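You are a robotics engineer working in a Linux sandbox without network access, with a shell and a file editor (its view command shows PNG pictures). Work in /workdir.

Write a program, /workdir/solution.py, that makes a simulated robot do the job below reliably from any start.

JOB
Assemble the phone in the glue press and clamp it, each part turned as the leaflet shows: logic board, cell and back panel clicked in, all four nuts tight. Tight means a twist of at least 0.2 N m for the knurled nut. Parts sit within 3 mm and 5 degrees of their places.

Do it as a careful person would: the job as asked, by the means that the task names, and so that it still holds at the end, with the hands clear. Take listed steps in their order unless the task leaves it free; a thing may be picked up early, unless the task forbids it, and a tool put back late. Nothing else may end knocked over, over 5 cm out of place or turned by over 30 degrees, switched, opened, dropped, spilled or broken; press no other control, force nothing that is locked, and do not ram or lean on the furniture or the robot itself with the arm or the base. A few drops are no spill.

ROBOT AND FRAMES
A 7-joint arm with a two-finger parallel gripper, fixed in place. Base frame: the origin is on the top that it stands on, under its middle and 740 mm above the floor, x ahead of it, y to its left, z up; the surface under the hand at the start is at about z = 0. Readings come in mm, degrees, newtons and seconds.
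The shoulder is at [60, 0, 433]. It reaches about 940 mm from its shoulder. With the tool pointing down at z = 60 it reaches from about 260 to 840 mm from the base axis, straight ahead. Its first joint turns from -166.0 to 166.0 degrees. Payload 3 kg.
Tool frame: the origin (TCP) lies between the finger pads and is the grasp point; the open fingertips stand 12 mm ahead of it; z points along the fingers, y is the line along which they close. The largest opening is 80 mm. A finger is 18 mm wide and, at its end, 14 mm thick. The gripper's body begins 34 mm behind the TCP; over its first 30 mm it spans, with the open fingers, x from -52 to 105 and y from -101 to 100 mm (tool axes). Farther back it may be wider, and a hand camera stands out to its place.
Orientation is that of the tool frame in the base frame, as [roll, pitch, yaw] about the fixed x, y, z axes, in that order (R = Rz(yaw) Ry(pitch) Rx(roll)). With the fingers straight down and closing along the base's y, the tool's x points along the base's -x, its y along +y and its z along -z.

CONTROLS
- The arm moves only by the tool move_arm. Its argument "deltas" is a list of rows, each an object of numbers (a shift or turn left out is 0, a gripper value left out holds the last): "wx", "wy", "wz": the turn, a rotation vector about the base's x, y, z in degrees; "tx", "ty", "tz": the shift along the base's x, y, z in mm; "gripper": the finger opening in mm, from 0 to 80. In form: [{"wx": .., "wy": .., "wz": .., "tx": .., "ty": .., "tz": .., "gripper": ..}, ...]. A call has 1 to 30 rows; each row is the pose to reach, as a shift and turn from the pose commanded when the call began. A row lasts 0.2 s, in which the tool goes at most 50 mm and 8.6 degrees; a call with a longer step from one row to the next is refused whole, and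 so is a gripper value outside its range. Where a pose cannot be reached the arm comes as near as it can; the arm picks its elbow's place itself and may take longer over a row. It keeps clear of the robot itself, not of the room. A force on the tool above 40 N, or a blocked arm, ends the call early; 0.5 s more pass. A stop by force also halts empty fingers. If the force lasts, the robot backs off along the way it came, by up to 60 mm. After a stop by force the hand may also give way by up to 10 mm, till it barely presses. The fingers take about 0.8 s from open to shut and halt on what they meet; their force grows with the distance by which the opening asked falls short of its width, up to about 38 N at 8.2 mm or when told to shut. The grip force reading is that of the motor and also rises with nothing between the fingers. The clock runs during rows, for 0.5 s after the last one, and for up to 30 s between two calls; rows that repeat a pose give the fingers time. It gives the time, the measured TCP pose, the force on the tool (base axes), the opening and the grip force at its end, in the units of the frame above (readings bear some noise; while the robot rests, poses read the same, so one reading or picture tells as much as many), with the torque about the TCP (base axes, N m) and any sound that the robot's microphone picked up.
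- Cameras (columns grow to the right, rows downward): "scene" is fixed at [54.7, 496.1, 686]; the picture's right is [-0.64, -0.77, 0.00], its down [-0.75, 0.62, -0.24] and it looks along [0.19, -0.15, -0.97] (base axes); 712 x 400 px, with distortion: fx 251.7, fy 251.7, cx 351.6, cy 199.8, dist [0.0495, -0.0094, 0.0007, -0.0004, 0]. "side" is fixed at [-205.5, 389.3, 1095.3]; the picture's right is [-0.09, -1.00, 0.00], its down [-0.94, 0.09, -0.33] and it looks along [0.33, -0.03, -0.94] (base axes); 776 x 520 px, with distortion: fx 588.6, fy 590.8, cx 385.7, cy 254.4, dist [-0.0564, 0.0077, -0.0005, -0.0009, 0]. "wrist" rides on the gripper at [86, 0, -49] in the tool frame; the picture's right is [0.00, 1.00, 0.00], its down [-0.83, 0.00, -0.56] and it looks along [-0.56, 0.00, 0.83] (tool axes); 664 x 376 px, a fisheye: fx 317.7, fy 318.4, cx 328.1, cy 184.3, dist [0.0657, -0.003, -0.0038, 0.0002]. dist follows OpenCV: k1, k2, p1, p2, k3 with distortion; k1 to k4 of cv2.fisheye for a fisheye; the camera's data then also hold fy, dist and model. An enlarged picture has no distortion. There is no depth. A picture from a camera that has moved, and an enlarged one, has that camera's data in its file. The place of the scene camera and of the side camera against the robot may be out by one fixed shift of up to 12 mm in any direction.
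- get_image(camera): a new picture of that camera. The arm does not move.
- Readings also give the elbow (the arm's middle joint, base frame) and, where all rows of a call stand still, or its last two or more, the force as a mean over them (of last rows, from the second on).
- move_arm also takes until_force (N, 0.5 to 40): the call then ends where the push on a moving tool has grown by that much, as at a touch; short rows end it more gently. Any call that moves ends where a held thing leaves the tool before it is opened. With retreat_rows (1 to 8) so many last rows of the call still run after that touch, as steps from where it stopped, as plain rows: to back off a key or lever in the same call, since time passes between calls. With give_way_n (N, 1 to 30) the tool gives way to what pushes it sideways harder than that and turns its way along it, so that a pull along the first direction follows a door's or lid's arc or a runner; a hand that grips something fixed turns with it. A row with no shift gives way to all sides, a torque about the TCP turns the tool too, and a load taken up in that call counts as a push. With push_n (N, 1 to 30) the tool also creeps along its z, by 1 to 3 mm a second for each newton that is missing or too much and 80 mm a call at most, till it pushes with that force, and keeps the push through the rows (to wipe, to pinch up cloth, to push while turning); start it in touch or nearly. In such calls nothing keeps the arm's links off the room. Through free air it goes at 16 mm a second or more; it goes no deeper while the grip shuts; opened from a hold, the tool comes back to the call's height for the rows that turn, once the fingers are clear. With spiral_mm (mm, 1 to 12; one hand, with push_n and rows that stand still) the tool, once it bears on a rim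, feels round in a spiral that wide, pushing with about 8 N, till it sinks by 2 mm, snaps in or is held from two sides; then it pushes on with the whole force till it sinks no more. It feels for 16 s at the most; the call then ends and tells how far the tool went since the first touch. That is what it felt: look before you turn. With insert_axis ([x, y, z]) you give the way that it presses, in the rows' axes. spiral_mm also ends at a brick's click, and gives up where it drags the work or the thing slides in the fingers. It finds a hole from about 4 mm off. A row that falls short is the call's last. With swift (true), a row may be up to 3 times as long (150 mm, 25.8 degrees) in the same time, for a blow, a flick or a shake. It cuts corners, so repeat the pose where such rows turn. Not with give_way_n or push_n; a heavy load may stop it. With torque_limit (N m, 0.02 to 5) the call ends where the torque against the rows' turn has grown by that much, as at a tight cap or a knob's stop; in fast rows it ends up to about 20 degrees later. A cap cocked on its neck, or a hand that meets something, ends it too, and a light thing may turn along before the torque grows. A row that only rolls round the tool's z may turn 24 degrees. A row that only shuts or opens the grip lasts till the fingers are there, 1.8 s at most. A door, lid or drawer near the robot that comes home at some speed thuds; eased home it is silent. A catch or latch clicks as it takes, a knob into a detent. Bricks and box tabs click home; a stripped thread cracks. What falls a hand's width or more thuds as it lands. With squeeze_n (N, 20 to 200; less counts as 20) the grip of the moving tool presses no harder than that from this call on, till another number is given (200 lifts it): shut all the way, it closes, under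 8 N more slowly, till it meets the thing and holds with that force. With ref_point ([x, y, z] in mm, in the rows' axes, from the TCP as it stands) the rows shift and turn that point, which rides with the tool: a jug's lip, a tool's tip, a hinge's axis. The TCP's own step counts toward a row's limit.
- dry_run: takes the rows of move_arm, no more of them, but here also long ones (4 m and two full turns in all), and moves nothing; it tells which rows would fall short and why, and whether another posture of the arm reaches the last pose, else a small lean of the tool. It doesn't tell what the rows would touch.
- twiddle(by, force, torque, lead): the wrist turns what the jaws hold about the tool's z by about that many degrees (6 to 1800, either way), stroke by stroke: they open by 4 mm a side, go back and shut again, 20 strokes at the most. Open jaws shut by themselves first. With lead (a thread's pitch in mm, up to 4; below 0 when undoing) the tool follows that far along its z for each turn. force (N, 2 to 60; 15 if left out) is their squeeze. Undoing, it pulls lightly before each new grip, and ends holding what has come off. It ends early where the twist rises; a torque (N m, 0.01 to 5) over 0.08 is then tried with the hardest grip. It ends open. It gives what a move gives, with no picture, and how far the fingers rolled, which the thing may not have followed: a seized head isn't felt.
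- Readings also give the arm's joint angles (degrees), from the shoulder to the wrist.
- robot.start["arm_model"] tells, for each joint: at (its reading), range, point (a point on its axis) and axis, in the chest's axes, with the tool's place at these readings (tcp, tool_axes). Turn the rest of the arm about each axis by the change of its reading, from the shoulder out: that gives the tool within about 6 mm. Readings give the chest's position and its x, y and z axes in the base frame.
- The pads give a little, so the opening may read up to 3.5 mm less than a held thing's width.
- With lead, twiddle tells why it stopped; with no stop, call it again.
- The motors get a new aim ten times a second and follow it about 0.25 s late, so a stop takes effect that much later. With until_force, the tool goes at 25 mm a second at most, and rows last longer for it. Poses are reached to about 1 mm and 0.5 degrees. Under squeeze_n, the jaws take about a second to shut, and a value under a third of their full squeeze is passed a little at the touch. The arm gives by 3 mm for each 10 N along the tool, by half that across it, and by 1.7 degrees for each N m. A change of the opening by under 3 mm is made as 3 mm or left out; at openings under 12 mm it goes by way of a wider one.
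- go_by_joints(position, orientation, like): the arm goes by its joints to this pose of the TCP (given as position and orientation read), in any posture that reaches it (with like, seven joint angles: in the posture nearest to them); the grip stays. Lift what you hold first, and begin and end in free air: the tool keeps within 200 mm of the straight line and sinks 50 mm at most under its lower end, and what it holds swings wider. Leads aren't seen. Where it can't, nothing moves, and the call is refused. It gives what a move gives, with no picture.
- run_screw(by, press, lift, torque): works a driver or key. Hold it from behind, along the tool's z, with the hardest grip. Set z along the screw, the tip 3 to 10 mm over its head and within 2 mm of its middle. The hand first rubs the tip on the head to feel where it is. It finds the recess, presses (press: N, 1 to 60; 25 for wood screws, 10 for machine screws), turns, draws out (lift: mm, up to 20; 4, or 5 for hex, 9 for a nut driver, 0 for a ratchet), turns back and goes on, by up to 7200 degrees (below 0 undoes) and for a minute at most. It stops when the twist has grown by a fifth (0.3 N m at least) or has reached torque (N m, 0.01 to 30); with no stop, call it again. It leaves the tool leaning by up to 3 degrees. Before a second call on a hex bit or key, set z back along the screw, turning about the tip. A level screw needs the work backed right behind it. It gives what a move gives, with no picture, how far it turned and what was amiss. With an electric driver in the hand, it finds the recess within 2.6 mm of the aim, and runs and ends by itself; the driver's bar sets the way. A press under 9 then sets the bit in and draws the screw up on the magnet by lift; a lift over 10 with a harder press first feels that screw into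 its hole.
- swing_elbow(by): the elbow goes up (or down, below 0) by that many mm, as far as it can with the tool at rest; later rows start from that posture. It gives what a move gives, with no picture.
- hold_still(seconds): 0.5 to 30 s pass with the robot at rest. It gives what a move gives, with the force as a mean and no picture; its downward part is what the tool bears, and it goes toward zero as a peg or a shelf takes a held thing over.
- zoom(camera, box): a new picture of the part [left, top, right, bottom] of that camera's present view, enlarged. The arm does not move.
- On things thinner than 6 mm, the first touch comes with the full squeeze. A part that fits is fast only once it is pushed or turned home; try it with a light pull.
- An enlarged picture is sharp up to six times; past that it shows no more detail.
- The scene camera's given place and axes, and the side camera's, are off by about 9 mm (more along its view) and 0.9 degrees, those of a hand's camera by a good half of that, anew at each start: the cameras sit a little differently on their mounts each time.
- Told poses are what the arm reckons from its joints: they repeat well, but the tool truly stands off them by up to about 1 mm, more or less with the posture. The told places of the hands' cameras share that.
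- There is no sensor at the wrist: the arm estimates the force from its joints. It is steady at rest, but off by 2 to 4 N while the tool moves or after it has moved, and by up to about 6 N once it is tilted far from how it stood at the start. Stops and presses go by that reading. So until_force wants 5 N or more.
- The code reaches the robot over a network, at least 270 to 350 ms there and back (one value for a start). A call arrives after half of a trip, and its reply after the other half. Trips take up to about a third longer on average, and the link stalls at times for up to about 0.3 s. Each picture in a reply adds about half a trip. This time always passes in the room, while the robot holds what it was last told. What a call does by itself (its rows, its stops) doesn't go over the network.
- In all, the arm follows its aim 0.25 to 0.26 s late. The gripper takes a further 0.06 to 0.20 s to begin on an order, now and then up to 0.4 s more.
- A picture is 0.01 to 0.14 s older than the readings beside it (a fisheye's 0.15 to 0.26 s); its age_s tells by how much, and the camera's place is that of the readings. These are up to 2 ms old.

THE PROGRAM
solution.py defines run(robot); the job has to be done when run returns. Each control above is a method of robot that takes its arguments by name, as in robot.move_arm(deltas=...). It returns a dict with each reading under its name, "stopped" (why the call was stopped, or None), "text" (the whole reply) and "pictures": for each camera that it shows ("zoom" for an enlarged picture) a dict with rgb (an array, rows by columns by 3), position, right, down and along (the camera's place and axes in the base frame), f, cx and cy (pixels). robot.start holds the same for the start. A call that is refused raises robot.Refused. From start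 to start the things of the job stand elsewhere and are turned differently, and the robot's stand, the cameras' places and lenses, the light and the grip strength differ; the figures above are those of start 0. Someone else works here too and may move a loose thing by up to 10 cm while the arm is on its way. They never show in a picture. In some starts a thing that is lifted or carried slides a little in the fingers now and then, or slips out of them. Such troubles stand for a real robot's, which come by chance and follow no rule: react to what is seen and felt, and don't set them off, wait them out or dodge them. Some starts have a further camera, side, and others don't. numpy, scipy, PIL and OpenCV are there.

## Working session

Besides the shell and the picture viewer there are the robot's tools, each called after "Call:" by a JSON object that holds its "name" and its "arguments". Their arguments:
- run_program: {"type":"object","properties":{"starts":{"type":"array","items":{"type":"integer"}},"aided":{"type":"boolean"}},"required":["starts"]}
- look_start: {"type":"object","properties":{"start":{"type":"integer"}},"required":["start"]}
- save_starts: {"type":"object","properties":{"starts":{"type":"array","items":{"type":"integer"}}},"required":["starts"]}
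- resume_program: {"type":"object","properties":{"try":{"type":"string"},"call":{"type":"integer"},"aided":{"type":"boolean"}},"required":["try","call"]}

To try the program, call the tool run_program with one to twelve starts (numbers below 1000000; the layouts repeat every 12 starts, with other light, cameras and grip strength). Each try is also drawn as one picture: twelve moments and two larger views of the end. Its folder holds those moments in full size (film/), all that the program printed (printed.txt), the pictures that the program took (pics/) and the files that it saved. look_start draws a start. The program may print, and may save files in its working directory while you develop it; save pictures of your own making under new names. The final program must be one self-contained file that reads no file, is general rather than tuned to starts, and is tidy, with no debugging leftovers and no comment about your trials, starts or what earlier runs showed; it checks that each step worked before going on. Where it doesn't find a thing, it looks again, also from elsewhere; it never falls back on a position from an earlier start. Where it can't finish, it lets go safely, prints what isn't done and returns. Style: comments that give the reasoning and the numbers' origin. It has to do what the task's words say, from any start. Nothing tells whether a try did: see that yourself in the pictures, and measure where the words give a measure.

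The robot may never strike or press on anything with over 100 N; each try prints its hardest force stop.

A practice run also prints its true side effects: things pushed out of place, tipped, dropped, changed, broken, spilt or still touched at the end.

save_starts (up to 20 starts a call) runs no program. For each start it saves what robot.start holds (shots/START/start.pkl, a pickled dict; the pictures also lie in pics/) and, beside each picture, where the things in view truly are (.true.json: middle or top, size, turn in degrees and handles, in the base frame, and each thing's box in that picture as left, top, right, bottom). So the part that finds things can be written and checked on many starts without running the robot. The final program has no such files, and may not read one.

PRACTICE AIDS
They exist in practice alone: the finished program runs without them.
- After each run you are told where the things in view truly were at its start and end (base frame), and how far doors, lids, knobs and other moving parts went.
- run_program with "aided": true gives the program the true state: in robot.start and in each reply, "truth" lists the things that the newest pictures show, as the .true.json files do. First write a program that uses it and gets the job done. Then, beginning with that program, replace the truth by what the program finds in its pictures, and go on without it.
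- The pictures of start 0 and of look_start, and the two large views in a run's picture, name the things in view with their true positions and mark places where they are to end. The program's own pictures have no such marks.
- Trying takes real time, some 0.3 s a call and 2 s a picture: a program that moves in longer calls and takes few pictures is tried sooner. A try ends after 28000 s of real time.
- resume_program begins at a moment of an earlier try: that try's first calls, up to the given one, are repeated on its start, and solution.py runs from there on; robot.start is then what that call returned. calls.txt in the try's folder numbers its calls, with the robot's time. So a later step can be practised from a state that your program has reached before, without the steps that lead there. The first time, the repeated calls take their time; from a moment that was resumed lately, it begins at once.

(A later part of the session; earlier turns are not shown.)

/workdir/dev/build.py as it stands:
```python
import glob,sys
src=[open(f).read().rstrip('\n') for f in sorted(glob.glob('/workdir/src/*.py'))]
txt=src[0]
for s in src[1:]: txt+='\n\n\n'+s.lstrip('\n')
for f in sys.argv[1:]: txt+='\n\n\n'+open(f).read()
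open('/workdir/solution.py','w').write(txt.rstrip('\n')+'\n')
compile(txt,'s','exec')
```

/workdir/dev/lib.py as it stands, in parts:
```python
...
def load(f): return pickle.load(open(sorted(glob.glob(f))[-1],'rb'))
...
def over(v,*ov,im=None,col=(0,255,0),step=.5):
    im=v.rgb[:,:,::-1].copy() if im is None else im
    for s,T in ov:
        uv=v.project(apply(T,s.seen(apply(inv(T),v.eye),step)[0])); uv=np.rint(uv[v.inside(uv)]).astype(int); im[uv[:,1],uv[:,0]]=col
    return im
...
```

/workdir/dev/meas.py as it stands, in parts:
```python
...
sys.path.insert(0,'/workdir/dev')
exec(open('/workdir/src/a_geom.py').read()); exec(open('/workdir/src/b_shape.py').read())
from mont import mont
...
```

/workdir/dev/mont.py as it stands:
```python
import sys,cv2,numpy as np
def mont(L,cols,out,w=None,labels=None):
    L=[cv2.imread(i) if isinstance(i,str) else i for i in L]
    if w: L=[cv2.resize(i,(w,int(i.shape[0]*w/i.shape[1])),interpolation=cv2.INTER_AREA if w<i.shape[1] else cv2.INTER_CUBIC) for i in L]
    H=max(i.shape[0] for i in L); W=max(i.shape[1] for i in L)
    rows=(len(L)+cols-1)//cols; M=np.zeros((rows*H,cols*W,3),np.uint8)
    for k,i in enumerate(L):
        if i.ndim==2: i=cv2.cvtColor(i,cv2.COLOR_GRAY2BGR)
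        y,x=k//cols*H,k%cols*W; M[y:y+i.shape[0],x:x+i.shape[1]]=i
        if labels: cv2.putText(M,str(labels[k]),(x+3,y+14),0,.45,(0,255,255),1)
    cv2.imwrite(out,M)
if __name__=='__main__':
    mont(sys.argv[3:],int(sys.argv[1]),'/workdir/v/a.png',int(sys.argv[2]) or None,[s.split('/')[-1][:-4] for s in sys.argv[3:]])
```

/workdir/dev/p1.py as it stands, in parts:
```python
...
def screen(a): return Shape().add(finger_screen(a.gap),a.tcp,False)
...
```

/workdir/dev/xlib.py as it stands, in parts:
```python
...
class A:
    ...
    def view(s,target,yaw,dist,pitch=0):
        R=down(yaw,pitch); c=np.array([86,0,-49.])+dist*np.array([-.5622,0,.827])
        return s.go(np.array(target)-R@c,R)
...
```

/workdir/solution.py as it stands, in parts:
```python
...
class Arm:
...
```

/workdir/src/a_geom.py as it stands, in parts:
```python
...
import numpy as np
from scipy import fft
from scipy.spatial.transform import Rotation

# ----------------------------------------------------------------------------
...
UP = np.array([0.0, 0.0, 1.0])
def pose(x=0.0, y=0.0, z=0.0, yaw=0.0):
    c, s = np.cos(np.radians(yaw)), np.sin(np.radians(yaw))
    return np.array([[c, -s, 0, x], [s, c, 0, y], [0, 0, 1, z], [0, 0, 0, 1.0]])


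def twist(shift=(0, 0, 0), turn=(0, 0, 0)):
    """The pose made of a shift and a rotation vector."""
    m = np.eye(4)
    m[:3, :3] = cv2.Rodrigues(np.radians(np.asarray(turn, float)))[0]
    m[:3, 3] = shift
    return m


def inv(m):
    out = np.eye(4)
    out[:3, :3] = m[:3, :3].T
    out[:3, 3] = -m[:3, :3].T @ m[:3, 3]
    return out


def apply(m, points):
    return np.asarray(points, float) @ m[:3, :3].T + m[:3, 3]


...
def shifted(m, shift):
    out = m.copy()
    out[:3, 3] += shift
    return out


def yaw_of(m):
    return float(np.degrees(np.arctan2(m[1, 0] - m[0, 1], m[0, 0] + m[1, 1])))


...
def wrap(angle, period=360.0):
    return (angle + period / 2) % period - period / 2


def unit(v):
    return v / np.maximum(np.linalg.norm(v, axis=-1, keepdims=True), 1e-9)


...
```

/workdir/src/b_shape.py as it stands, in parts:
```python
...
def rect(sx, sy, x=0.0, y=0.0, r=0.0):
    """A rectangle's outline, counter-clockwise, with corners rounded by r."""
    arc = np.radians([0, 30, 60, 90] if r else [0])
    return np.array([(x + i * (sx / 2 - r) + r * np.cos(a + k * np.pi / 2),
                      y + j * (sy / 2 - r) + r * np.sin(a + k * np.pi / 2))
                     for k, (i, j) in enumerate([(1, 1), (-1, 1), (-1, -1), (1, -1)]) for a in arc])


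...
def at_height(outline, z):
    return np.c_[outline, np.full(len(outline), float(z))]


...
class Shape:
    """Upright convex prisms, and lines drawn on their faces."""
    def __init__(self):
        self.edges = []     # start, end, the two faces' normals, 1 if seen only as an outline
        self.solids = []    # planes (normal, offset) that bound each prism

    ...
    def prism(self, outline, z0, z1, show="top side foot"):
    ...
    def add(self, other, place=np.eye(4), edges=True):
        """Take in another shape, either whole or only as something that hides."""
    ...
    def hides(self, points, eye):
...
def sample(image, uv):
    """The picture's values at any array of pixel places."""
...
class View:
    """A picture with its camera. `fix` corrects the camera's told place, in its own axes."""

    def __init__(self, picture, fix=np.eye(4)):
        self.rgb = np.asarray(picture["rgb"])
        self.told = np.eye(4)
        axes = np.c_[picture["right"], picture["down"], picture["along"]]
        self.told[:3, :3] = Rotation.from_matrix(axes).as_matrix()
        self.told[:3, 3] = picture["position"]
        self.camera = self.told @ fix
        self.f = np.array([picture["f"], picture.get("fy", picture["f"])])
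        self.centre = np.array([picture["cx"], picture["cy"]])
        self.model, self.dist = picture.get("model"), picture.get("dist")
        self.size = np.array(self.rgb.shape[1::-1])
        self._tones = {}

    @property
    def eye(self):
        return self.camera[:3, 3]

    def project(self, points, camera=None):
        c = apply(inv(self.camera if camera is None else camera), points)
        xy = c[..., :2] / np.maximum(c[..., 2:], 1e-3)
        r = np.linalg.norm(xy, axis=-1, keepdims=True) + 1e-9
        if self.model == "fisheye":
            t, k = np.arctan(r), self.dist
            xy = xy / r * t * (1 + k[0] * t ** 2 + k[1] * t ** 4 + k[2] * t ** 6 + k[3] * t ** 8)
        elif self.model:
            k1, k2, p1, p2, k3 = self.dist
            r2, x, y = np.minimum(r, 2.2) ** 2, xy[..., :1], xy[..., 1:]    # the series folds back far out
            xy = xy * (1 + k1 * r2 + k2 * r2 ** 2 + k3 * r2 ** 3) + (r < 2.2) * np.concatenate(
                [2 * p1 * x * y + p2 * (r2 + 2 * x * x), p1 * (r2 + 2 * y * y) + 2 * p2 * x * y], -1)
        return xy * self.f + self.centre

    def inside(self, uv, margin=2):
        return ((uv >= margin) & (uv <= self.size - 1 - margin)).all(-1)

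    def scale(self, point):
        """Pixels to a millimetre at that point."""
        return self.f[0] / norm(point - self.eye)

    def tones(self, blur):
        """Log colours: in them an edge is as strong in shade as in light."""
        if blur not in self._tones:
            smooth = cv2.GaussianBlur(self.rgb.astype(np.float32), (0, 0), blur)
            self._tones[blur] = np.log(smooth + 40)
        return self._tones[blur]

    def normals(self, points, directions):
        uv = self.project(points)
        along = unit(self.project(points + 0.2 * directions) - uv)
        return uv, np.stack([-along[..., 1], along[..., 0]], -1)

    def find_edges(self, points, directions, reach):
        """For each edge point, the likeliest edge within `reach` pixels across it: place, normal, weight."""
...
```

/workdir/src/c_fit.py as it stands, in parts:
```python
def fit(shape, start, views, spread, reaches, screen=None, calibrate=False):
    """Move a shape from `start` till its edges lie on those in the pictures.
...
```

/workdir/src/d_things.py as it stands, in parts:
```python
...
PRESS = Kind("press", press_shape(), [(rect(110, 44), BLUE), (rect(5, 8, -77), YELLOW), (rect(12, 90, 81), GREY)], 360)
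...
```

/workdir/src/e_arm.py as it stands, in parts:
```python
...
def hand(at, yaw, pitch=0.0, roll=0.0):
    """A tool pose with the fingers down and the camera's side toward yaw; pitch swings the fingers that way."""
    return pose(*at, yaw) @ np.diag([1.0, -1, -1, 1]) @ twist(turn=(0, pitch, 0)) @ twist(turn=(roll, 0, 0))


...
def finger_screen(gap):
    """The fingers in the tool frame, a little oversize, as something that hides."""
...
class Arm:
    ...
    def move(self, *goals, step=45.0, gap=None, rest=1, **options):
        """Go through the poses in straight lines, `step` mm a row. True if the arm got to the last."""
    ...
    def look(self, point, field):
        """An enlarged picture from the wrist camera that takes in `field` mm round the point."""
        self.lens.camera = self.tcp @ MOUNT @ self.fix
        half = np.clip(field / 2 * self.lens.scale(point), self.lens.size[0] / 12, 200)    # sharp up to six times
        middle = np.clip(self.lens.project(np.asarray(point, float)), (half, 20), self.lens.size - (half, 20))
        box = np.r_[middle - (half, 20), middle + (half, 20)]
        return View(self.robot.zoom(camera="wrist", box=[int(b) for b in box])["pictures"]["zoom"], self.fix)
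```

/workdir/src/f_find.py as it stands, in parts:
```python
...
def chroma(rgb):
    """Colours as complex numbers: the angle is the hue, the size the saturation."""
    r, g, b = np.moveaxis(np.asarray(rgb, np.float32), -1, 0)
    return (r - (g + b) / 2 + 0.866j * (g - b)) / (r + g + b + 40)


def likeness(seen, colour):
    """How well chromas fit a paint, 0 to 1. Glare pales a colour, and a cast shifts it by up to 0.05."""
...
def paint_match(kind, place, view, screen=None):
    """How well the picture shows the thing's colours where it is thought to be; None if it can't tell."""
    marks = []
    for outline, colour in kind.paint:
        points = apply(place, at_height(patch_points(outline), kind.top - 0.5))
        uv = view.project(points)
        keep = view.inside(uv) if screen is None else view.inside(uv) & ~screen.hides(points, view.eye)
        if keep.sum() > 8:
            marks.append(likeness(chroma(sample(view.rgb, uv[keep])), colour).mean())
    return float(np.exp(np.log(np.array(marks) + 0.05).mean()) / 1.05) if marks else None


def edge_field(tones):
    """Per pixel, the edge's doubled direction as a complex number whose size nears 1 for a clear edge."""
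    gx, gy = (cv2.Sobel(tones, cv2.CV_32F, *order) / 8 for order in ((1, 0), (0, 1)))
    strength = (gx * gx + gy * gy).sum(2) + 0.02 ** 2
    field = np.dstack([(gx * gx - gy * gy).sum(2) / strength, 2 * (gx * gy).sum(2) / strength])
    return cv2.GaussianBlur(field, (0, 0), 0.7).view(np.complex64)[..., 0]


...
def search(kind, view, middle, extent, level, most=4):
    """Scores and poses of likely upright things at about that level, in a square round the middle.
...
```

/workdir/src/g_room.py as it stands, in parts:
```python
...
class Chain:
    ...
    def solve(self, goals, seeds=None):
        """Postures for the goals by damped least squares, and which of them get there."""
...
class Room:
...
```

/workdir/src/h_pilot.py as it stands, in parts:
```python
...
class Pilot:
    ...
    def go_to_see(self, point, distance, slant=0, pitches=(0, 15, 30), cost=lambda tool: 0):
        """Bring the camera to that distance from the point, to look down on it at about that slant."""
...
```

View /workdir/v/a.png

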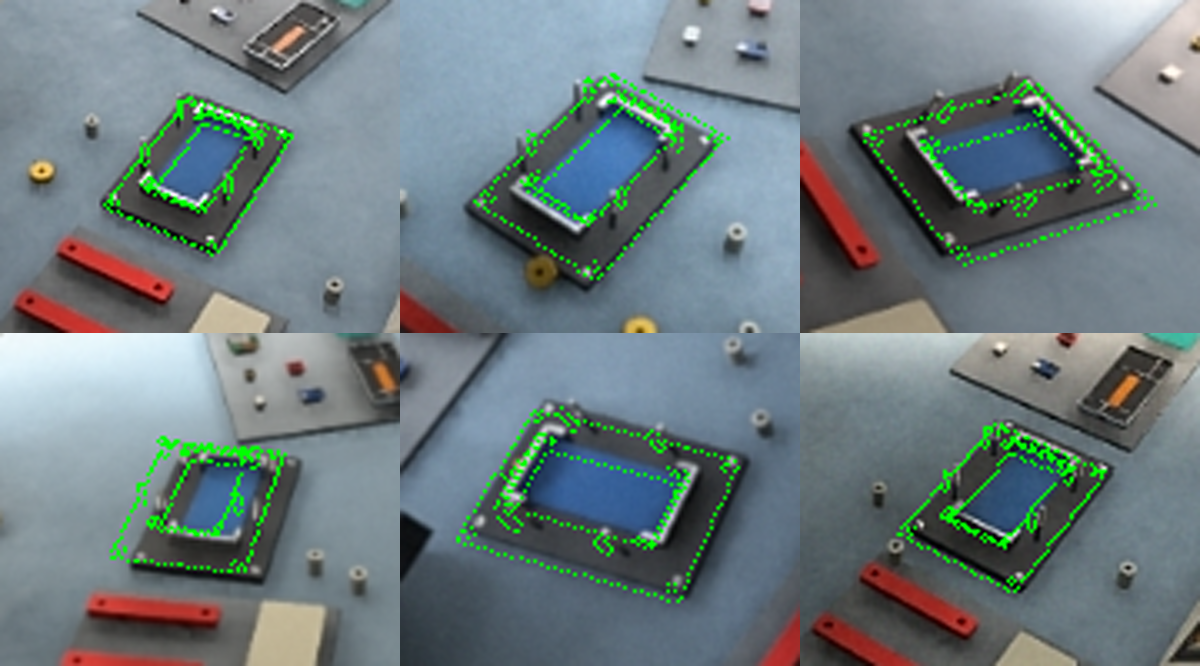

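```bash
cd /workdir && cat >> src/f_find.py <<'E'


def find_leaflet(view, press):
    """The leaflet's pose, by its four edges, and how clear the faintest of them is. It faces the press's +y side."""
    field = edge_field(view.tones(2.5)).view(np.float32).reshape(*view.rgb.shape[:2], 2)
    share = np.linspace(-0.45, 0.45, 16)[:, None]
    middles = np.array([(0, 0, 0), (0, 0, 306), (-210, 0, 153), (210, 0, 153)], float)[:, None]
    along = np.array([(420, 0, 0), (420, 0, 0), (0, 0, 306), (0, 0, 306)], float)[:, None]
    shifts = np.dstack(np.meshgrid(np.arange(-160, 160, 4), np.arange(120, 300, 4), [0])).reshape(-1, 1, 1, 3)
    best = (0, None)
    for yaw in np.arange(-25, 25.1, 1.5):
        leaning = pose(yaw=yaw) @ SHEET
        points = apply(press, apply(leaning, middles + share * along) + shifts)
        uv, n = view.normals(points, unit(along) @ (press @ leaning)[:3, :3].T)
        seen = sample(field, uv)
        edges = ((seen[..., 0] * (n[..., 0] ** 2 - n[..., 1] ** 2) + 2 * seen[..., 1] * n[..., 0] * n[..., 1])
                 * view.inside(uv)).mean(2)
        score = edges.mean(1) + edges.min(1)
        k = score.argmax()
        best = max(best, (score[k] / 2, press @ pose(*shifts[k, 0, 0], yaw)), key=lambda b: b[0])
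    return best
E
cat > dev/s1.py <<'E'
import pickle,time
np.set_printoptions(precision=2,suppress=True,linewidth=150)
def sh(T): return np.r_[T[:3,3],Rotation.from_matrix(T[:3,:3]).as_euler('xyz',degrees=True)]
def run(robot):
    a=Arm(robot); room=Room(robot.start); pl=Pilot(a,room); out={}
    a.move(shifted(a.aim,UP*max(0,380-a.aim[2,3])))
    c=sorted([f for p in robot.start['pictures'].values() for f in search(PRESS,View(p),(300,0),1800,0,2)],key=lambda f:-f[0])
    P=c[0][1]
    print(pl.go_to_see(P[:3,3],440)); v=a.look(P[:3,3],320); out['top']=v
    P=search(PRESS,v,P[:3,3],320,0,1)[0][1]; P,s=fit(PRESS.shape,P,[v],(10,10,.5,.1,.1,3),(8,5,3,2,1))
    m=[paint_match(PRESS,P@pose(yaw=f),v) for f in (0,180)]; P=P@pose(yaw=180*(m[1]>m[0])); print(sh(P),s,m)
    t=apply(P,(0,270,135)); print(pl.go_to_see(t,440,15,cost=lambda T:apply(inv(P),(T@MOUNT)[:3,3])[1]/100))
    v=a.look(t,700); out['leaf']=v; s,Lf=find_leaflet(v,P); print('leaflet',s,sh(inv(P)@Lf))
    room.press=P; room.beyond=Shape().add(EASEL,Lf,False).add(Shape().prism(rect(4000,1000,0,900),0,2000),P,False)
    V=[]; mid=apply(P,(0,0,20)); yaws=[]
    for d,slant in ((260,15),(200,15),(220,30),(200,30),(200,0)):
        ok=pl.go_to_see(mid,d,slant,(0,),lambda T:-min([abs(wrap(yaw_of(T@np.diag([1,-1,-1,1]))-y)) for y in yaws]+[90])/20)
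        yaws.append(yaw_of(a.tcp@np.diag([1,-1,-1,1]))); V.append(a.look(mid,230)); print(ok,round(yaws[-1]),a.joints.round())
    out['cal']=V
    P,s=fit(PRESS.shape,P,V,(10,10,.5,.1,.1,5),(8,6,4,3,2,1.5,1,.6,.5),calibrate=True); a.fix=inv(V[0].told)@V[0].camera; room.press=P; print(sh(P),s,sh(a.fix))
    out['scan']=[]
    for x,y in [(-400,190),(-400,-80),(-200,-80),(-200,190),(0,190),(0,-80),(200,-80),(200,190),(400,190),(400,-80)]:
        t=apply(P,(x,y,10)); ok=pl.go_to_see(t,330,0,(15,30)); print(x,y,ok,a.joints.round(),round(a.reply['time'])); out['scan'].append(a.look(t,430))
    def d(v): return [d(u) for u in v] if isinstance(v,list) else {k:x for k,x in v.__dict__.items() if k!='_tones'}
    pickle.dump(dict({k:d(v) for k,v in out.items()},P=P,fix=a.fix,Lf=Lf),open('survey.pkl','wb'))
E
python3 dev/build.py dev/s1.py
```

```text
(no output)
```

Call:
{"name": "run_program", "arguments": {"starts": [0,7,8], "aided": true}}

```text
start 0: the program ran to its end; ended at 53 s after 36 calls; force stops 0; side effects: none; picture: runs/016_start0/film.png
truly, at the start (base frame, mm): phone chassis middle [252.0, 654.0, 20.0], turned -77.0 degrees; rear camera middle [97.0, 659.0, 18.0], turned -77.0 degrees; buzzer motor middle [111.0, 600.0, 18.0], turned -77.0 degrees; ringer speaker middle [151.0, 671.0, 18.0], turned -77.0 degrees; port board middle [169.0, 614.0, 18.0], turned -77.0 degrees; pressure plate middle [351.0, 190.0, 21.0], turned -90.0 degrees; clamp bar middle [228.0, 230.0, 21.0], turned -90.0 degrees; clamp bar middle [228.0, 160.0, 21.0], turned -90.0 degrees; stop sleeve middle [326.0, -76.0, 12.0], turned 137.0 degrees; stop sleeve middle [296.0, 285.0, 12.0], turned 148.0 degrees; stop sleeve middle [299.0, 123.0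, 20.0], turned 136.0 degrees; stop sleeve middle [65.0, 328.0, 12.0], turned 145.0 degrees; logic board middle [86.0, 728.0, 18.0], turned -77.0 degrees; pouch cell middle [79.0, 803.0, 18.0], turned -77.0 degrees; back panel middle [216.0, 809.0, 17.0], turned -77.0 degrees; knurled nut middle [51.0, 241.0, 7.0], turned 12.0 degrees
truly, at the end (base frame, mm): phone chassis middle [252.0, 654.0, 20.0], turned -77.0 degrees; rear camera middle [97.0, 659.0, 18.0], turned -77.0 degrees; buzzer motor middle [111.0, 600.0, 18.0], turned -77.0 degrees; ringer speaker middle [151.0, 671.0, 18.0], turned -77.0 degrees; port board middle [169.0, 614.0, 18.0], turned -77.0 degrees; pressure plate middle [351.0, 190.0, 21.0], turned -90.0 degrees; clamp bar middle [228.0, 230.0, 21.0], turned -90.0 degrees; clamp bar middle [228.0, 160.0, 21.0], turned -90.0 degrees; stop sleeve middle [326.0, -76.0, 12.0], turned 137.0 degrees; stop sleeve middle [296.0, 285.0, 12.0], turned 148.0 degrees; stop sleeve middle [299.0, 123.0, 20.0], turned 136.0 degrees; stop sleeve middle [65.0, 328.0, 12.0], turned 145.0 degrees; logic board middle [86.0, 728.0, 18.0], turned -77.0 degrees; pouch cell middle [79.0, 803.0, 18.0], turned -77.0 degrees; back panel middle [216.0, 809.0, 17.0], turned -77.0 degrees; knurled nut middle [51.0, 241.0, 7.0], turned 12.0 degrees
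True
[234.31 395.74   1.13  -0.     0.05 -90.59] 0.8893726468086243 [0.41697826981544495, 0.3582187294960022]
True
leaflet 0.7300529359971801 [  4.  236.    0.    0.    0.    0.5]
True 180 [ 63.   5.   1. 149.   0.  26.  64.]
True -90 [ 69.  18.  -1. 144.   2.  19. -23.]
True -120 [ 73.  13.  -2. 152.   2.  14.   9.]
True -150 [ 68.  16.  -3. 153.   5.  11.  30.]
True 150 [ 58.  13.  -3. 150.   2.  17.  83.]
[232.83 398.92   1.16  -0.04   0.02 -91.  ] 0.8398703336715698 [ 7.06 -1.18  0.87 -0.07 -1.01  0.29]
-400 190 True [ 57.  69.   2.  40.  29.  60. 105.] 27
-400 -80 True [75. 53. -2. 66. 36. 58. 85.] 30
-200 -80 True [ 68.  30.   2. 102.  31.  62.  51.] 34
-200 190 True [ 50.  31.   0. 104.  44.  43.  78.] 36
0 190 True [ 39.  13.  -3. 132.  48.  43.  58.] 39
0 -80 True [ 61.  -4.   2. 154.  50.  41.  51.] 41
200 -80 True [ 54. -14.  -2. 162.  12.  60.  14.] 44
200 190 True [ 19.  10.  -3. 134.  25.  62.  29.] 46
400 190 True [ -6.   7.  -3. 136.  12.  66.  14.] 50
400 -80 True [  2. -18.  -2. 167.  -1.  60.   1.] 53

start 7: the program ran to its end; ended at 64 s after 36 calls; force stops 0; side effects: none; picture: runs/016_start7/film.png
truly, at the start (base frame, mm): phone chassis middle [369.0, 43.0, 20.0], turned -93.0 degrees; rear camera middle [221.0, 92.0, 18.0], turned -93.0 degrees; buzzer motor middle [218.0, 32.0, 18.0], turned -93.0 degrees; ringer speaker middle [276.0, 89.0, 18.0], turned -93.0 degrees; port board middle [278.0, 28.0, 18.0], turned -93.0 degrees; pressure plate middle [256.0, -460.0, 21.0], turned -105.0 degrees; clamp bar middle [147.0, -390.0, 21.0], turned -105.0 degrees; clamp bar middle [129.0, -458.0, 21.0], turned -105.0 degrees; stop sleeve middle [412.0, -558.0, 12.0], turned 34.0 degrees; stop sleeve middle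 [392.0, -244.0, 12.0], turned 152.0 degrees; stop sleeve middle [328.0, -296.0, 12.0], turned 104.0 degrees; stop sleeve middle [181.0, -434.0, 20.0], turned 59.0 degrees; logic board middle [230.0, 161.0, 18.0], turned -93.0 degrees; pouch cell middle [245.0, 236.0, 18.0], turned -93.0 degrees; back panel middle [378.0, 203.0, 17.0], turned -93.0 degrees; knurled nut middle [418.0, -705.0, 7.0], turned -102.0 degrees
truly, at the end (base frame, mm): phone chassis middle [369.0, 43.0, 20.0], turned -93.0 degrees; rear camera middle [221.0, 92.0, 18.0], turned -93.0 degrees; buzzer motor middle [218.0, 32.0, 18.0], turned -93.0 degrees; ringer speaker middle [276.0, 89.0, 18.0], turned -93.0 degrees; port board middle [278.0, 28.0, 18.0], turned -93.0 degrees; pressure plate middle [256.0, -460.0, 21.0], turned -105.0 degrees; clamp bar middle [147.0, -390.0, 21.0], turned -105.0 degrees; clamp bar middle [129.0, -458.0, 21.0], turned -105.0 degrees; stop sleeve middle [412.0, -558.0, 12.0], turned 34.0 degrees; stop sleeve middle [392.0, -244.0, 12.0], turned 152.0 degrees; stop sleeve middle [328.0, -296.0, 12.0], turned 104.0 degrees; stop sleeve middle [181.0, -434.0, 20.0], turned 59.0 degrees; logic board middle [230.0, 161.0, 18.0], turned -93.0 degrees; pouch cell middle [245.0, 236.0, 18.0], turned -93.0 degrees; back panel middle [378.0, 203.0, 17.0], turned -93.0 degrees; knurled nut middle [418.0, -705.0, 7.0], turned -102.0 degrees
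True
[ 233.09 -199.49   -2.23    0.04    0.03  -90.09] 0.9219304323196411 [0.6859194040298462, 0.34906771779060364]
True
leaflet 0.765397644299908 [ -0.  232.    0.    0.    0.   -2.5]
True -180 [-39.  -3.  -7. 161.  -1.  22. -45.]
True 60 [ -28.   20.  -35.  146. -146.  -20. -154.]
True -90 [ -45.    5.    6.  170.   -4.    6. -125.]
True -30 [ -66.    8.    0.  172.  -42.   -0. -174.]
True -150 [-36.   7.   1. 165.  -3.   8. -62.]
[ 231.83 -200.72   -2.24    0.09   -0.    -89.93] 0.9247066974639893 [ 0.61 -1.24 -2.5   0.02 -0.12 -0.16]
-400 190 True [ 37.  -7.   3. 159. -61.  32. -56.] 32
-400 -80 True [ 78. -12.  -4. 160. -10.  61.  -8.] 36
-200 -80 True [  2. -16.  -3. 166.  -1.  59.   1.] 39
-200 190 True [ -2.   9.  -6. 135.  13.  66.  13.] 42
0 190 True [-26.  18.  -4. 121.   2.  71.  -0.] 46
0 -80 True [-59. -10.  -4. 158.  -3.  62.  -1.] 50
200 -80 True [-83.  13.  -4. 128.  18.  66.  21.] 53
200 190 True [-48.  37.  -3.  89.   6.  84.   7.] 56
400 190 True [-47.  43.  -2.  82. -31.  65. -62.] 60
400 -80 True [-71.  31.   2. 102. -33.  63. -50.] 63

start 8: the program ran to its end; ended at 61 s after 38 calls; force stops 0; side effects: none; picture: runs/016_start8/film.png
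truly, at the start (base frame, mm): phone chassis middle [371.0, 118.0, 20.0], turned -80.0 degrees; rear camera middle [216.0, 133.0, 18.0], turned -80.0 degrees; buzzer motor middle [226.0, 73.0, 18.0], turned -80.0 degrees; ringer speaker middle [271.0, 142.0, 18.0], turned -80.0 degrees; port board middle [285.0, 83.0, 18.0], turned -80.0 degrees; pressure plate middle [241.0, -304.0, 21.0], turned -95.0 degrees; clamp bar middle [122.0, -254.0, 21.0], turned -95.0 degrees; clamp bar middle [116.0, -323.0, 21.0], turned -95.0 degrees; stop sleeve middle [404.0, -514.0, 12.0], turned -70.0 degrees; stop sleeve middle [412.0, -65.0, 12.0], turned -33.0 degrees; stop sleeve middle [497.0, -519.0, 12.0], turned 47.0 degrees; stop sleeve middle [239.0, -388.0, 20.0], turned -140.0 degrees; logic board middle [210.0, 202.0, 18.0], turned -80.0 degrees; pouch cell middle [207.0, 278.0, 18.0], turned -80.0 degrees; back panel middle [344.0, 276.0, 17.0], turned -80.0 degrees; knurled nut middle [318.0, -543.0, 7.0], turned 177.0 degrees
truly, at the end (base frame, mm): phone chassis middle [371.0, 118.0, 20.0], turned -80.0 degrees; rear camera middle [216.0, 133.0, 18.0], turned -80.0 degrees; buzzer motor middle [226.0, 73.0, 18.0], turned -80.0 degrees; ringer speaker middle [271.0, 142.0, 18.0], turned -80.0 degrees; port board middle [285.0, 83.0, 18.0], turned -80.0 degrees; pressure plate middle [241.0, -304.0, 21.0], turned -95.0 degrees; clamp bar middle [122.0, -254.0, 21.0], turned -95.0 degrees; clamp bar middle [116.0, -323.0, 21.0], turned -95.0 degrees; stop sleeve middle [404.0, -514.0, 12.0], turned -70.0 degrees; stop sleeve middle [412.0, -65.0, 12.0], turned -33.0 degrees; stop sleeve middle [497.0, -519.0, 12.0], turned 47.0 degrees; stop sleeve middle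 [239.0, -388.0, 20.0], turned -140.0 degrees; logic board middle [210.0, 202.0, 18.0], turned -80.0 degrees; pouch cell middle [207.0, 278.0, 18.0], turned -80.0 degrees; back panel middle [344.0, 276.0, 17.0], turned -80.0 degrees; knurled nut middle [318.0, -543.0, 7.0], turned 177.0 degrees
True
[229.4  -94.89  -0.98  -0.01   0.04 -90.02] 0.9462191462516785 [0.36786702275276184, 0.3598068952560425]
True
leaflet 0.7331250295175703 [ 48. 224.   0.   0.   0.   2.]
True -30 [-66.  10.  61. 157. 154. -20.  50.]
True 60 [-79.  12.  55. 164. 132. -13. -37.]
True 150 [ -74.   10.   44.  166.  138.  -10. -139.]
True -150 [ -43.   12.   55.  164.  130.  -13. -150.]
True 90 [-75.  10.  42. 164. 144. -11. -88.]
[231.28 -97.05  -0.99   0.02   0.07 -88.93] 0.6639991998672485 [-2.5   1.11 -0.77 -0.03  0.43 -0.94]
-400 190 True [ 28.  14.  -0. 127.  29.  59.  38.] 34
-400 -80 True [ 55.  -8.   1. 157.  32.  53.  32.] 37
-200 -80 True [ 46. -10.  -5. 160.   6.  59.   7.] 39
-200 190 True [ 22.  12.  -2. 130.  -5.  68.  -7.] 42
0 190 True [-24.   8.  -2. 136.  18.  63.  22.] 46
0 -80 True [-46.  -9.  -5. 159.   4.  60.   6.] 49
200 -80 True [-54.   3. -14. 142.  -4.  65.  -6.] 51
200 190 True [-40.  24.  -3. 110.  10.  75.  11.] 55
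400 190 True [-62.  37.  -3.  90.  28.  73.  42.] 57
400 -80 True [-84.  28.  -4. 106.  18.  74.  23.] 60
```

```bash
cd /workdir && cat >> dev/lib.py <<'E'
def mkview(d):
    if isinstance(d,list): return [mkview(x) for x in d]
    if not isinstance(d,dict): return d
    v=View.__new__(View); v.__dict__.update(d); v._tones={}; return v
def survey(n): return {k:mkview(x) for k,x in load(f'/workdir/runs/*_start{n}/survey.pkl').items()}
E
python3 - <<'E'
exec(open('/workdir/dev/lib.py').read())
ims=[]
for n in (0,8):
    S=survey(n); 
    ims+=[over(S['top']),over(S['leaf'],(LEAFLET,S['Lf']),step=3)]+[over(v,(PRESS.shape,S['P']),step=1) for v in S['cal'][:4]]
mont(ims,4,'v/a.png',500)
E
```

```text
(no output)
```

View /workdir/v/a.png

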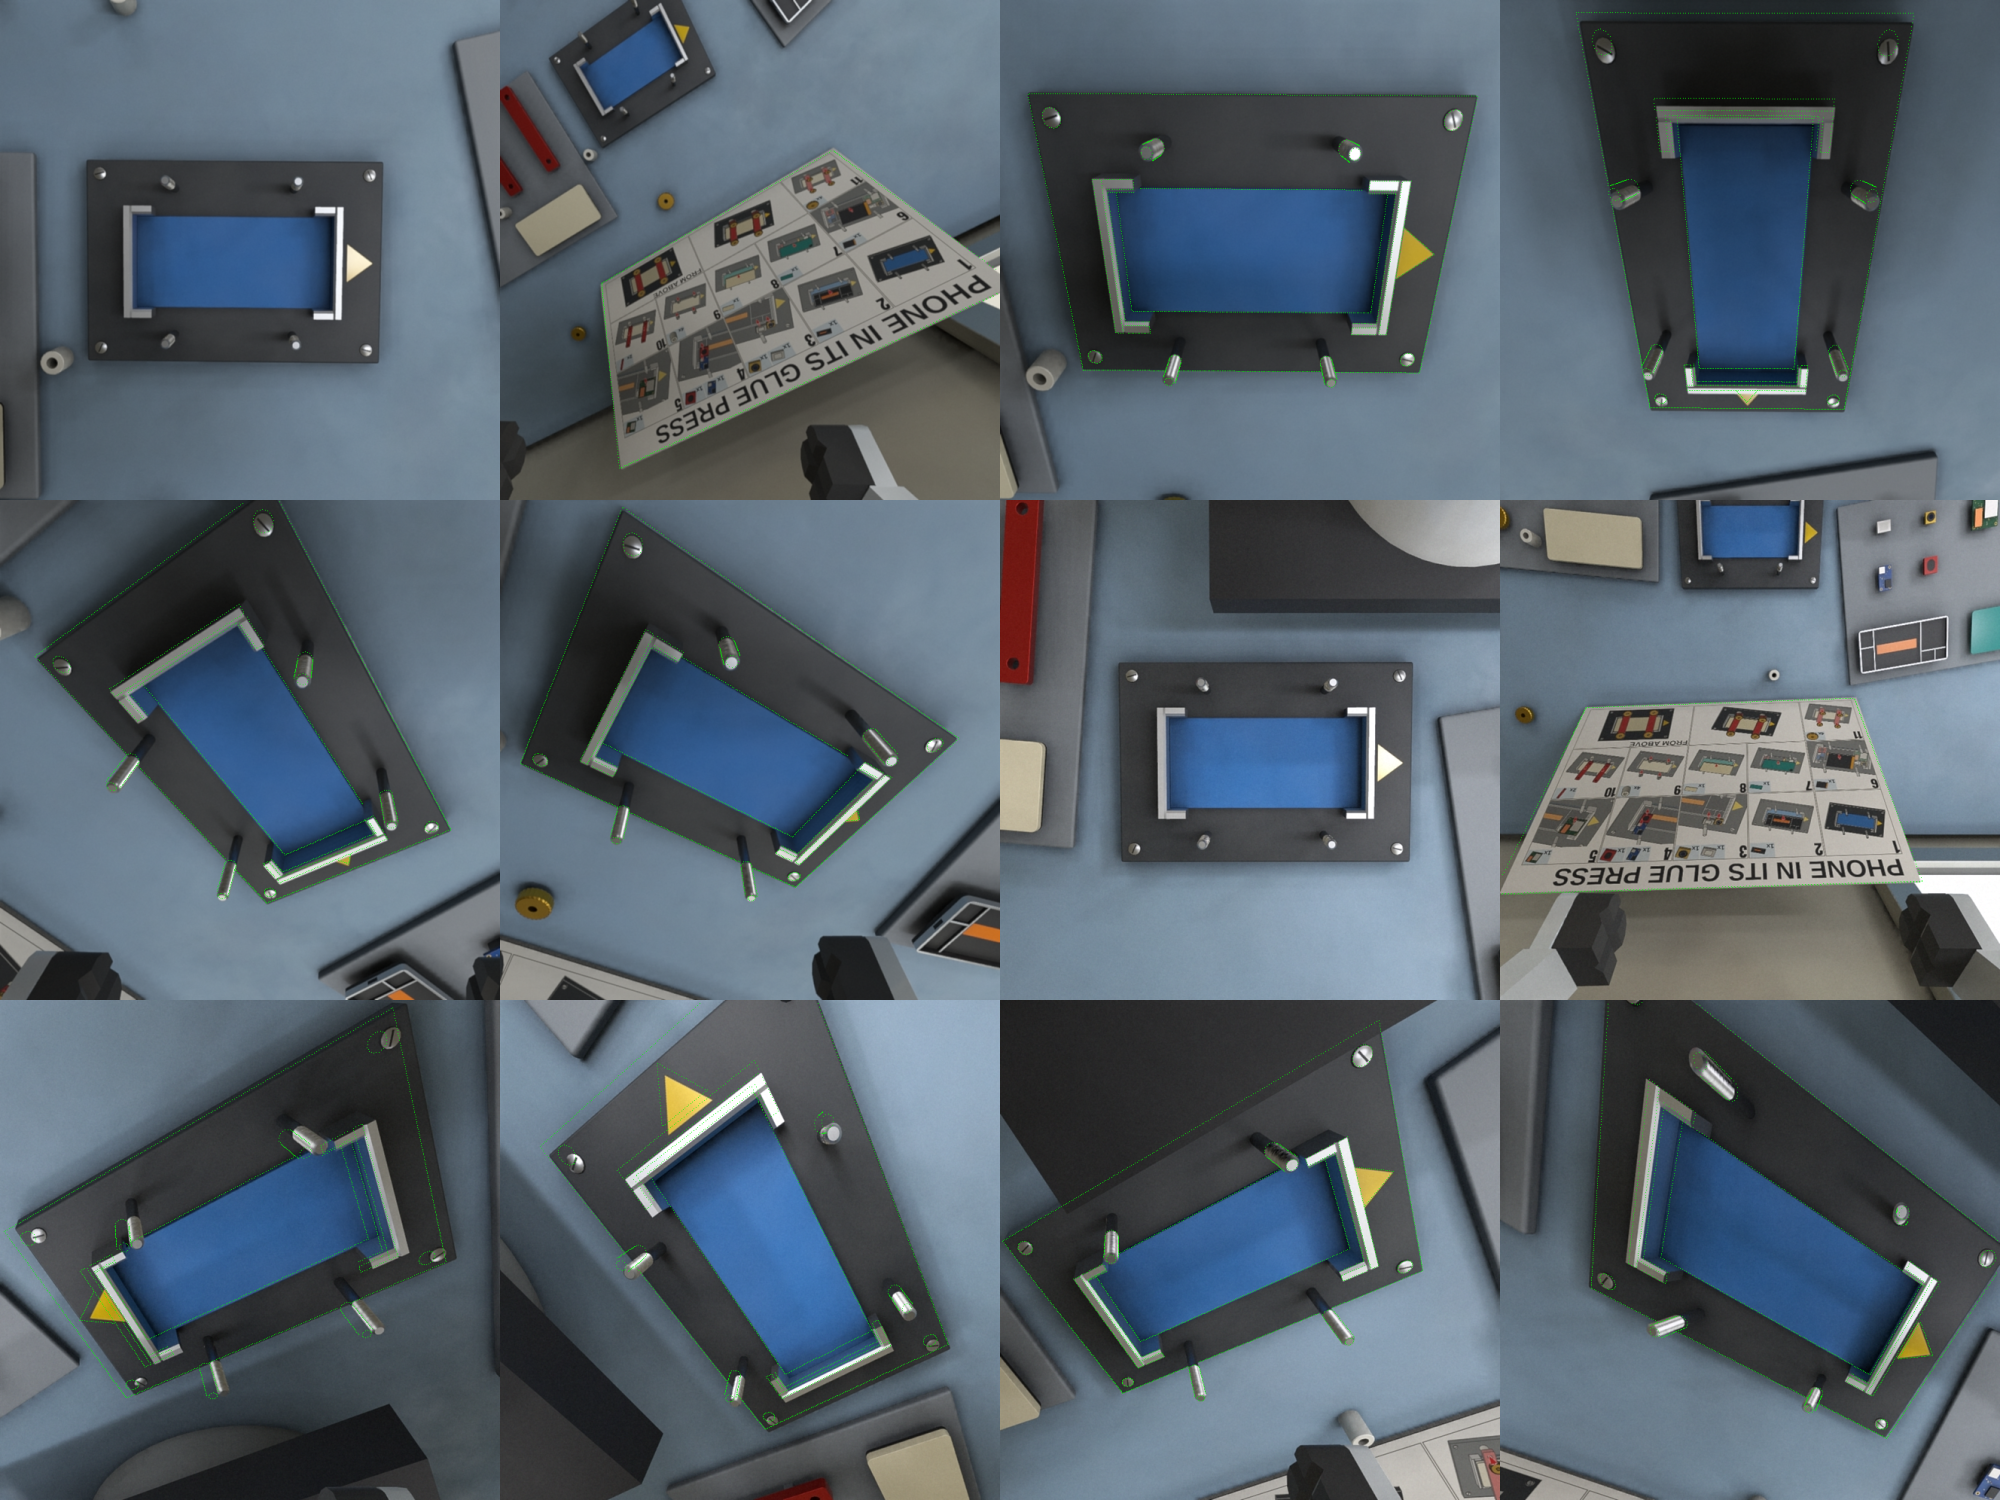

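```bash
cd /workdir && cat > src/c_fit.py <<'E'
def fit(shape, start, views, spread, reaches, screen=None):
    """Move a shape from `start` till its edges lie on those in the pictures.

    spread: how far off the start may be, as standard deviations (x, y, z, and turns about them).
    reaches: how far to look for each edge, in mm, round by round.
    screen: a shape, in the base frame, that hides parts of this one; each view brings its own fingers.
    Returns the pose and the share of the visible edges that the pictures bear out.
    """
    # Each picture's told place is steady to about 0.1 mm, so the views may shift against each other by that.
    prior = np.r_[spread[:3], np.radians(spread[3:]), np.full(3 * len(views), 0.12)]
    x = np.zeros(len(prior))
    own = x[6:].reshape(-1, 3)
    place, support = start, 0.0
    for reach in reaches:
        found = []
        for view, off in zip(views, own):
            scale = view.scale(place[:3, 3])
            points, along = shape.seen(apply(inv(place), view.eye), max(shape.length / 900, 3 / scale))
            keep = view.shows(apply(place, points), screen, 6)
            points, along, pixels = points[keep], along[keep] @ place[:3, :3].T, max(2.5, reach * scale)
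            found.append((points, pixels) + view.find_edges(apply(place, points) + off, along, pixels))
        if sum(len(f[0]) for f in found) < 12:
            return place, 0.0
        for _ in range(3):
            normal, pull, hits = np.diag(prior ** -2.0), -x / prior ** 2, []
            for k, (view, (points, pixels, uv, n, weight)) in enumerate(zip(views, found)):
                p = apply(place, points) + own[k]
                seen = view.project(p)
                miss = ((uv - seen) * n).sum(1)
                g = np.stack([((view.project(p + 0.01 * e) - seen) * n).sum(1) / 0.01 for e in np.eye(3)], 1)
                rows = np.zeros((len(p), len(x)))
                rows[:, :6] = np.c_[g, np.cross(p - place[:3, 3], g)]
                rows[:, 6 + 3 * k:9 + 3 * k] = g
                # An edge is found to 0.4 px and known to 0.05 mm; neighbours err alike, so 40 count at most.
                noise = 0.4 ** 2 + (0.05 * view.scale(place[:3, 3])) ** 2
                w = weight / (1 + (4 * miss / pixels) ** 2) / noise / max(1, len(p) / 40)
                normal += rows.T @ (rows * w[:, None])
                pull += rows.T @ (w * miss)
                hits.append(np.minimum(1, 2 * weight) * (miss ** 2 < 6 * noise))
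            x += np.linalg.solve(normal, pull)
            place = nudged(start, x[:3], np.degrees(x[3:6]))
            support = float(np.concatenate(hits).mean())
    return place, support


def calibrate(views, places):
    """The camera's error on its mount, and the press's pose, from where the press seemed to be in each view."""
    corners = at_height(rect(150, 100), 20)
    seen = [apply(inv(view.camera) @ place, corners) for view, place in zip(views, places)]
    first = pose(*places[0][:2, 3], 0, yaw_of(places[0]))

    def misses(x):
        press = apply(nudged(first, x[6:9], x[9:]), corners)
        apart = [apply(view.told @ twist(x[:3], x[3:6]), s) - press for view, s in zip(views, seen)]
        # The mount is off by some 5 mm and 0.5 degrees, and the press stands level on the table.
        return np.r_[np.ravel(apart) / 0.5, x / (5, 5, 5, 0.5, 0.5, 0.5, 50, 50, 0.5, 0.1, 0.1, 10)]

    best = least_squares(misses, np.zeros(12), loss="soft_l1")
    return twist(best.x[:3], best.x[3:6]), nudged(first, best.x[6:9], best.x[9:]), np.abs(best.fun[:-12]).max() * 0.5
E
python3 - <<'E'
import re
p='/workdir/src/a_geom.py'; s=open(p).read()
s=s.replace("from scipy import fft\n","from scipy import fft\nfrom scipy.optimize import least_squares\n")
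s=s.replace('''def yaw_of(m):''','''def nudged(m, shift, turn):
    """The pose shifted, and turned about its own origin, in base axes."""
    out = shifted(m, shift)
    out[:3, :3] = twist(turn=turn)[:3, :3] @ m[:3, :3]
    return out


def yaw_of(m):''')
open(p,'w').write(s)
p='/workdir/src/b_shape.py'; s=open(p).read()
s=s.replace("def __init__(self, picture, fix=np.eye(4)):","def __init__(self, picture, fix=np.eye(4), hand=None):")
s=s.replace("        self._tones = {}\n","        self.hand = hand or Shape()         # the fingers and what they hold\n        self._tones = {}\n")
s=s.replace('''    def project(self, points, camera=None):
        c = apply(inv(self.camera if camera is None else camera), points)''','''    def project(self, points):
        c = apply(inv(self.camera), points)''')
s=s.replace('''    def scale(self, point):''','''    def shows(self, points, screen=None, margin=2):
        seen = self.inside(self.project(points), margin) & ~self.hand.hides(points, self.eye)
        return seen if screen is None else seen & ~screen.hides(points, self.eye)

    def scale(self, point):''')
open(p,'w').write(s)
p='/workdir/src/f_find.py'; s=open(p).read()
s=s.replace('''        uv = view.project(points)
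        keep = view.inside(uv) if screen is None else view.inside(uv) & ~screen.hides(points, view.eye)
        if keep.sum() > 8:
            marks.append(likeness(chroma(sample(view.rgb, uv[keep])), colour).mean())''','''        points = points[view.shows(points, screen)]
        if len(points) > 8:
            marks.append(likeness(chroma(sample(view.rgb, view.project(points))), colour).mean())''')
s+='''

def find_press(view, middle, extent):
    """The press's pose, either way round, and the share of its edges that the picture bears out."""
    found = [fit(PRESS.shape, place, [view], (5, 5, 5, 0.5, 0.5, 2), (6, 4, 3, 2, 1.5, 1, 0.6, 0.5))
             for _, place in search(PRESS, view, middle, extent, 0, 2)]
    return max(found, key=lambda f: f[1], default=(None, 0))
'''
open(p,'w').write(s)
p='/workdir/src/e_arm.py'; s=open(p).read()
s=s.replace('''        return View(self.robot.zoom(camera="wrist", box=[int(b) for b in box])["pictures"]["zoom"], self.fix)''','''        picture = self.robot.zoom(camera="wrist", box=[int(b) for b in box])["pictures"]["zoom"]
        return View(picture, self.fix, Shape().add(finger_screen(self.gap), self.tcp, False))''')
open(p,'w').write(s)
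p='/workdir/dev/lib.py'; s=open(p).read()
s=s.replace("v._tones={}; return v","v._tones={}; v.hand=v.hand if isinstance(getattr(v,'hand',0),Shape) else Shape(); return v"); open(p,'w').write(s)
E
python3 - <<'E'
exec(open('/workdir/dev/lib.py').read())
for n in (0,7,8):
    S=survey(n); V=[S['top']]+S['cal']; Ps=[]
    for v in V:
        v.camera=v.told; t=time.time(); T,s=find_press(v,S['P'][:3,3],260); T=T@pose(yaw=180*(abs(wrap(yaw_of(T)-yaw_of(S['P'])))>90)); Ps.append(T); print(sh(T),round(s,2),round(time.time()-t,2))
    for k in (slice(1,6),slice(1,5),slice(1,4),slice(0,5)):
        fix,P,e=calibrate(V[k],Ps[k]); print('  ',sh(fix),sh(P),round(e,2))
E
```

```text
[234.3  395.85   2.    -0.01   0.41 -90.59] 0.89 0.19
[232.83 395.73   2.75  -0.11   0.66 -90.25] 0.97 0.16
[236.17 401.62   2.53  -0.64  -0.01 -90.29] 0.88 0.16
[236.32 398.94   2.31  -0.69   0.28 -90.19] 0.93 0.16
[235.   394.77   3.1   -0.77   0.86 -90.11] 0.63 0.15
[230.31 395.     2.14   0.34   0.56 -90.16] 0.95 0.15
   [ 7.71 -2.51  1.29  0.09 -0.57 -0.53] [231.11 399.89   0.03  -0.04  -0.04 -90.09] 1.51
   [ 8.44 -2.97  1.24  0.01 -0.78 -0.35] [230.98 399.76   0.03  -0.01  -0.03 -90.36] 1.36
   [ 7.13 -2.99  1.23 -0.04 -0.5  -0.35] [231.27 400.01   0.02  -0.02   0.02 -90.23] 0.18
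   [ 7.46 -2.35  1.54  0.16 -0.41 -0.66] [230.97 399.99   0.    -0.07  -0.04 -89.92] 1.41
[ 233.09 -199.4    -3.44    0.19    0.21  -90.08] 0.93 0.17
[ 234.34 -200.45   -3.28    0.06    0.17  -89.98] 0.93 0.17
[ 230.61 -202.94   -3.67    0.24   -0.08  -90.01] 0.94 0.17
[ 233.9  -201.66    0.66    1.09    0.59  -90.27] 0.51 0.17
[ 232.5  -203.17    0.64    0.31   -0.19  -90.13] 0.45 0.17
[ 234.04 -199.17   -3.61    0.08    0.15  -89.98] 0.96 0.17
   [-0.25  3.48 -0.97  0.89 -0.07 -0.23] [ 232.97 -202.     -0.02   -0.03   -0.03  -89.92] 3.65
   [ 0.58  4.27 -0.32  1.06  0.29 -1.13] [ 231.54 -203.21   -0.02    0.03   -0.06  -88.98] 3.62
   [ 2.7   2.84 -1.92  0.52 -0.07 -1.39] [ 231.88 -203.06   -0.03   -0.02    0.03  -88.98] 3.79
   [ 1.61  2.03 -2.54  0.28 -0.52 -0.33] [ 233.06 -202.18    0.11   -0.02    0.    -90.02] 4.61
[229.42 -94.84  -1.47  -0.01   0.2  -90.02] 0.95 0.17
[ 228.65 -103.27   -2.5     0.13   -0.06  -89.86] 0.96 0.18
[ 233.95 -101.6    -2.51    0.25    0.11  -89.96] 0.96 0.17
[232.51 -96.12  -2.07   0.01   0.22 -89.97] 0.87 0.17
[228.81 -96.46  -2.36  -0.07   0.29 -89.96] 0.99 0.17
[234.2  -99.54  -2.23   0.13   0.15 -89.85] 0.95 0.17
   [-3.15  1.01 -2.06 -0.08 -0.21  0.05] [230.53 -99.67  -0.02   0.02   0.06 -90.07] 0.37
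   [-3.21  1.04 -2.06 -0.08 -0.19  0.03] [230.57 -99.68  -0.02   0.02   0.06 -90.07] 0.36
   [-3.38  0.92 -2.11 -0.11 -0.16  0.01] [230.54 -99.63  -0.02   0.02   0.03 -90.02] 0.34
   [-3.19  1.36 -1.98  0.   -0.21  0.06] [230.58 -99.67   0.1    0.01   0.06 -90.1 ] 0.58
```

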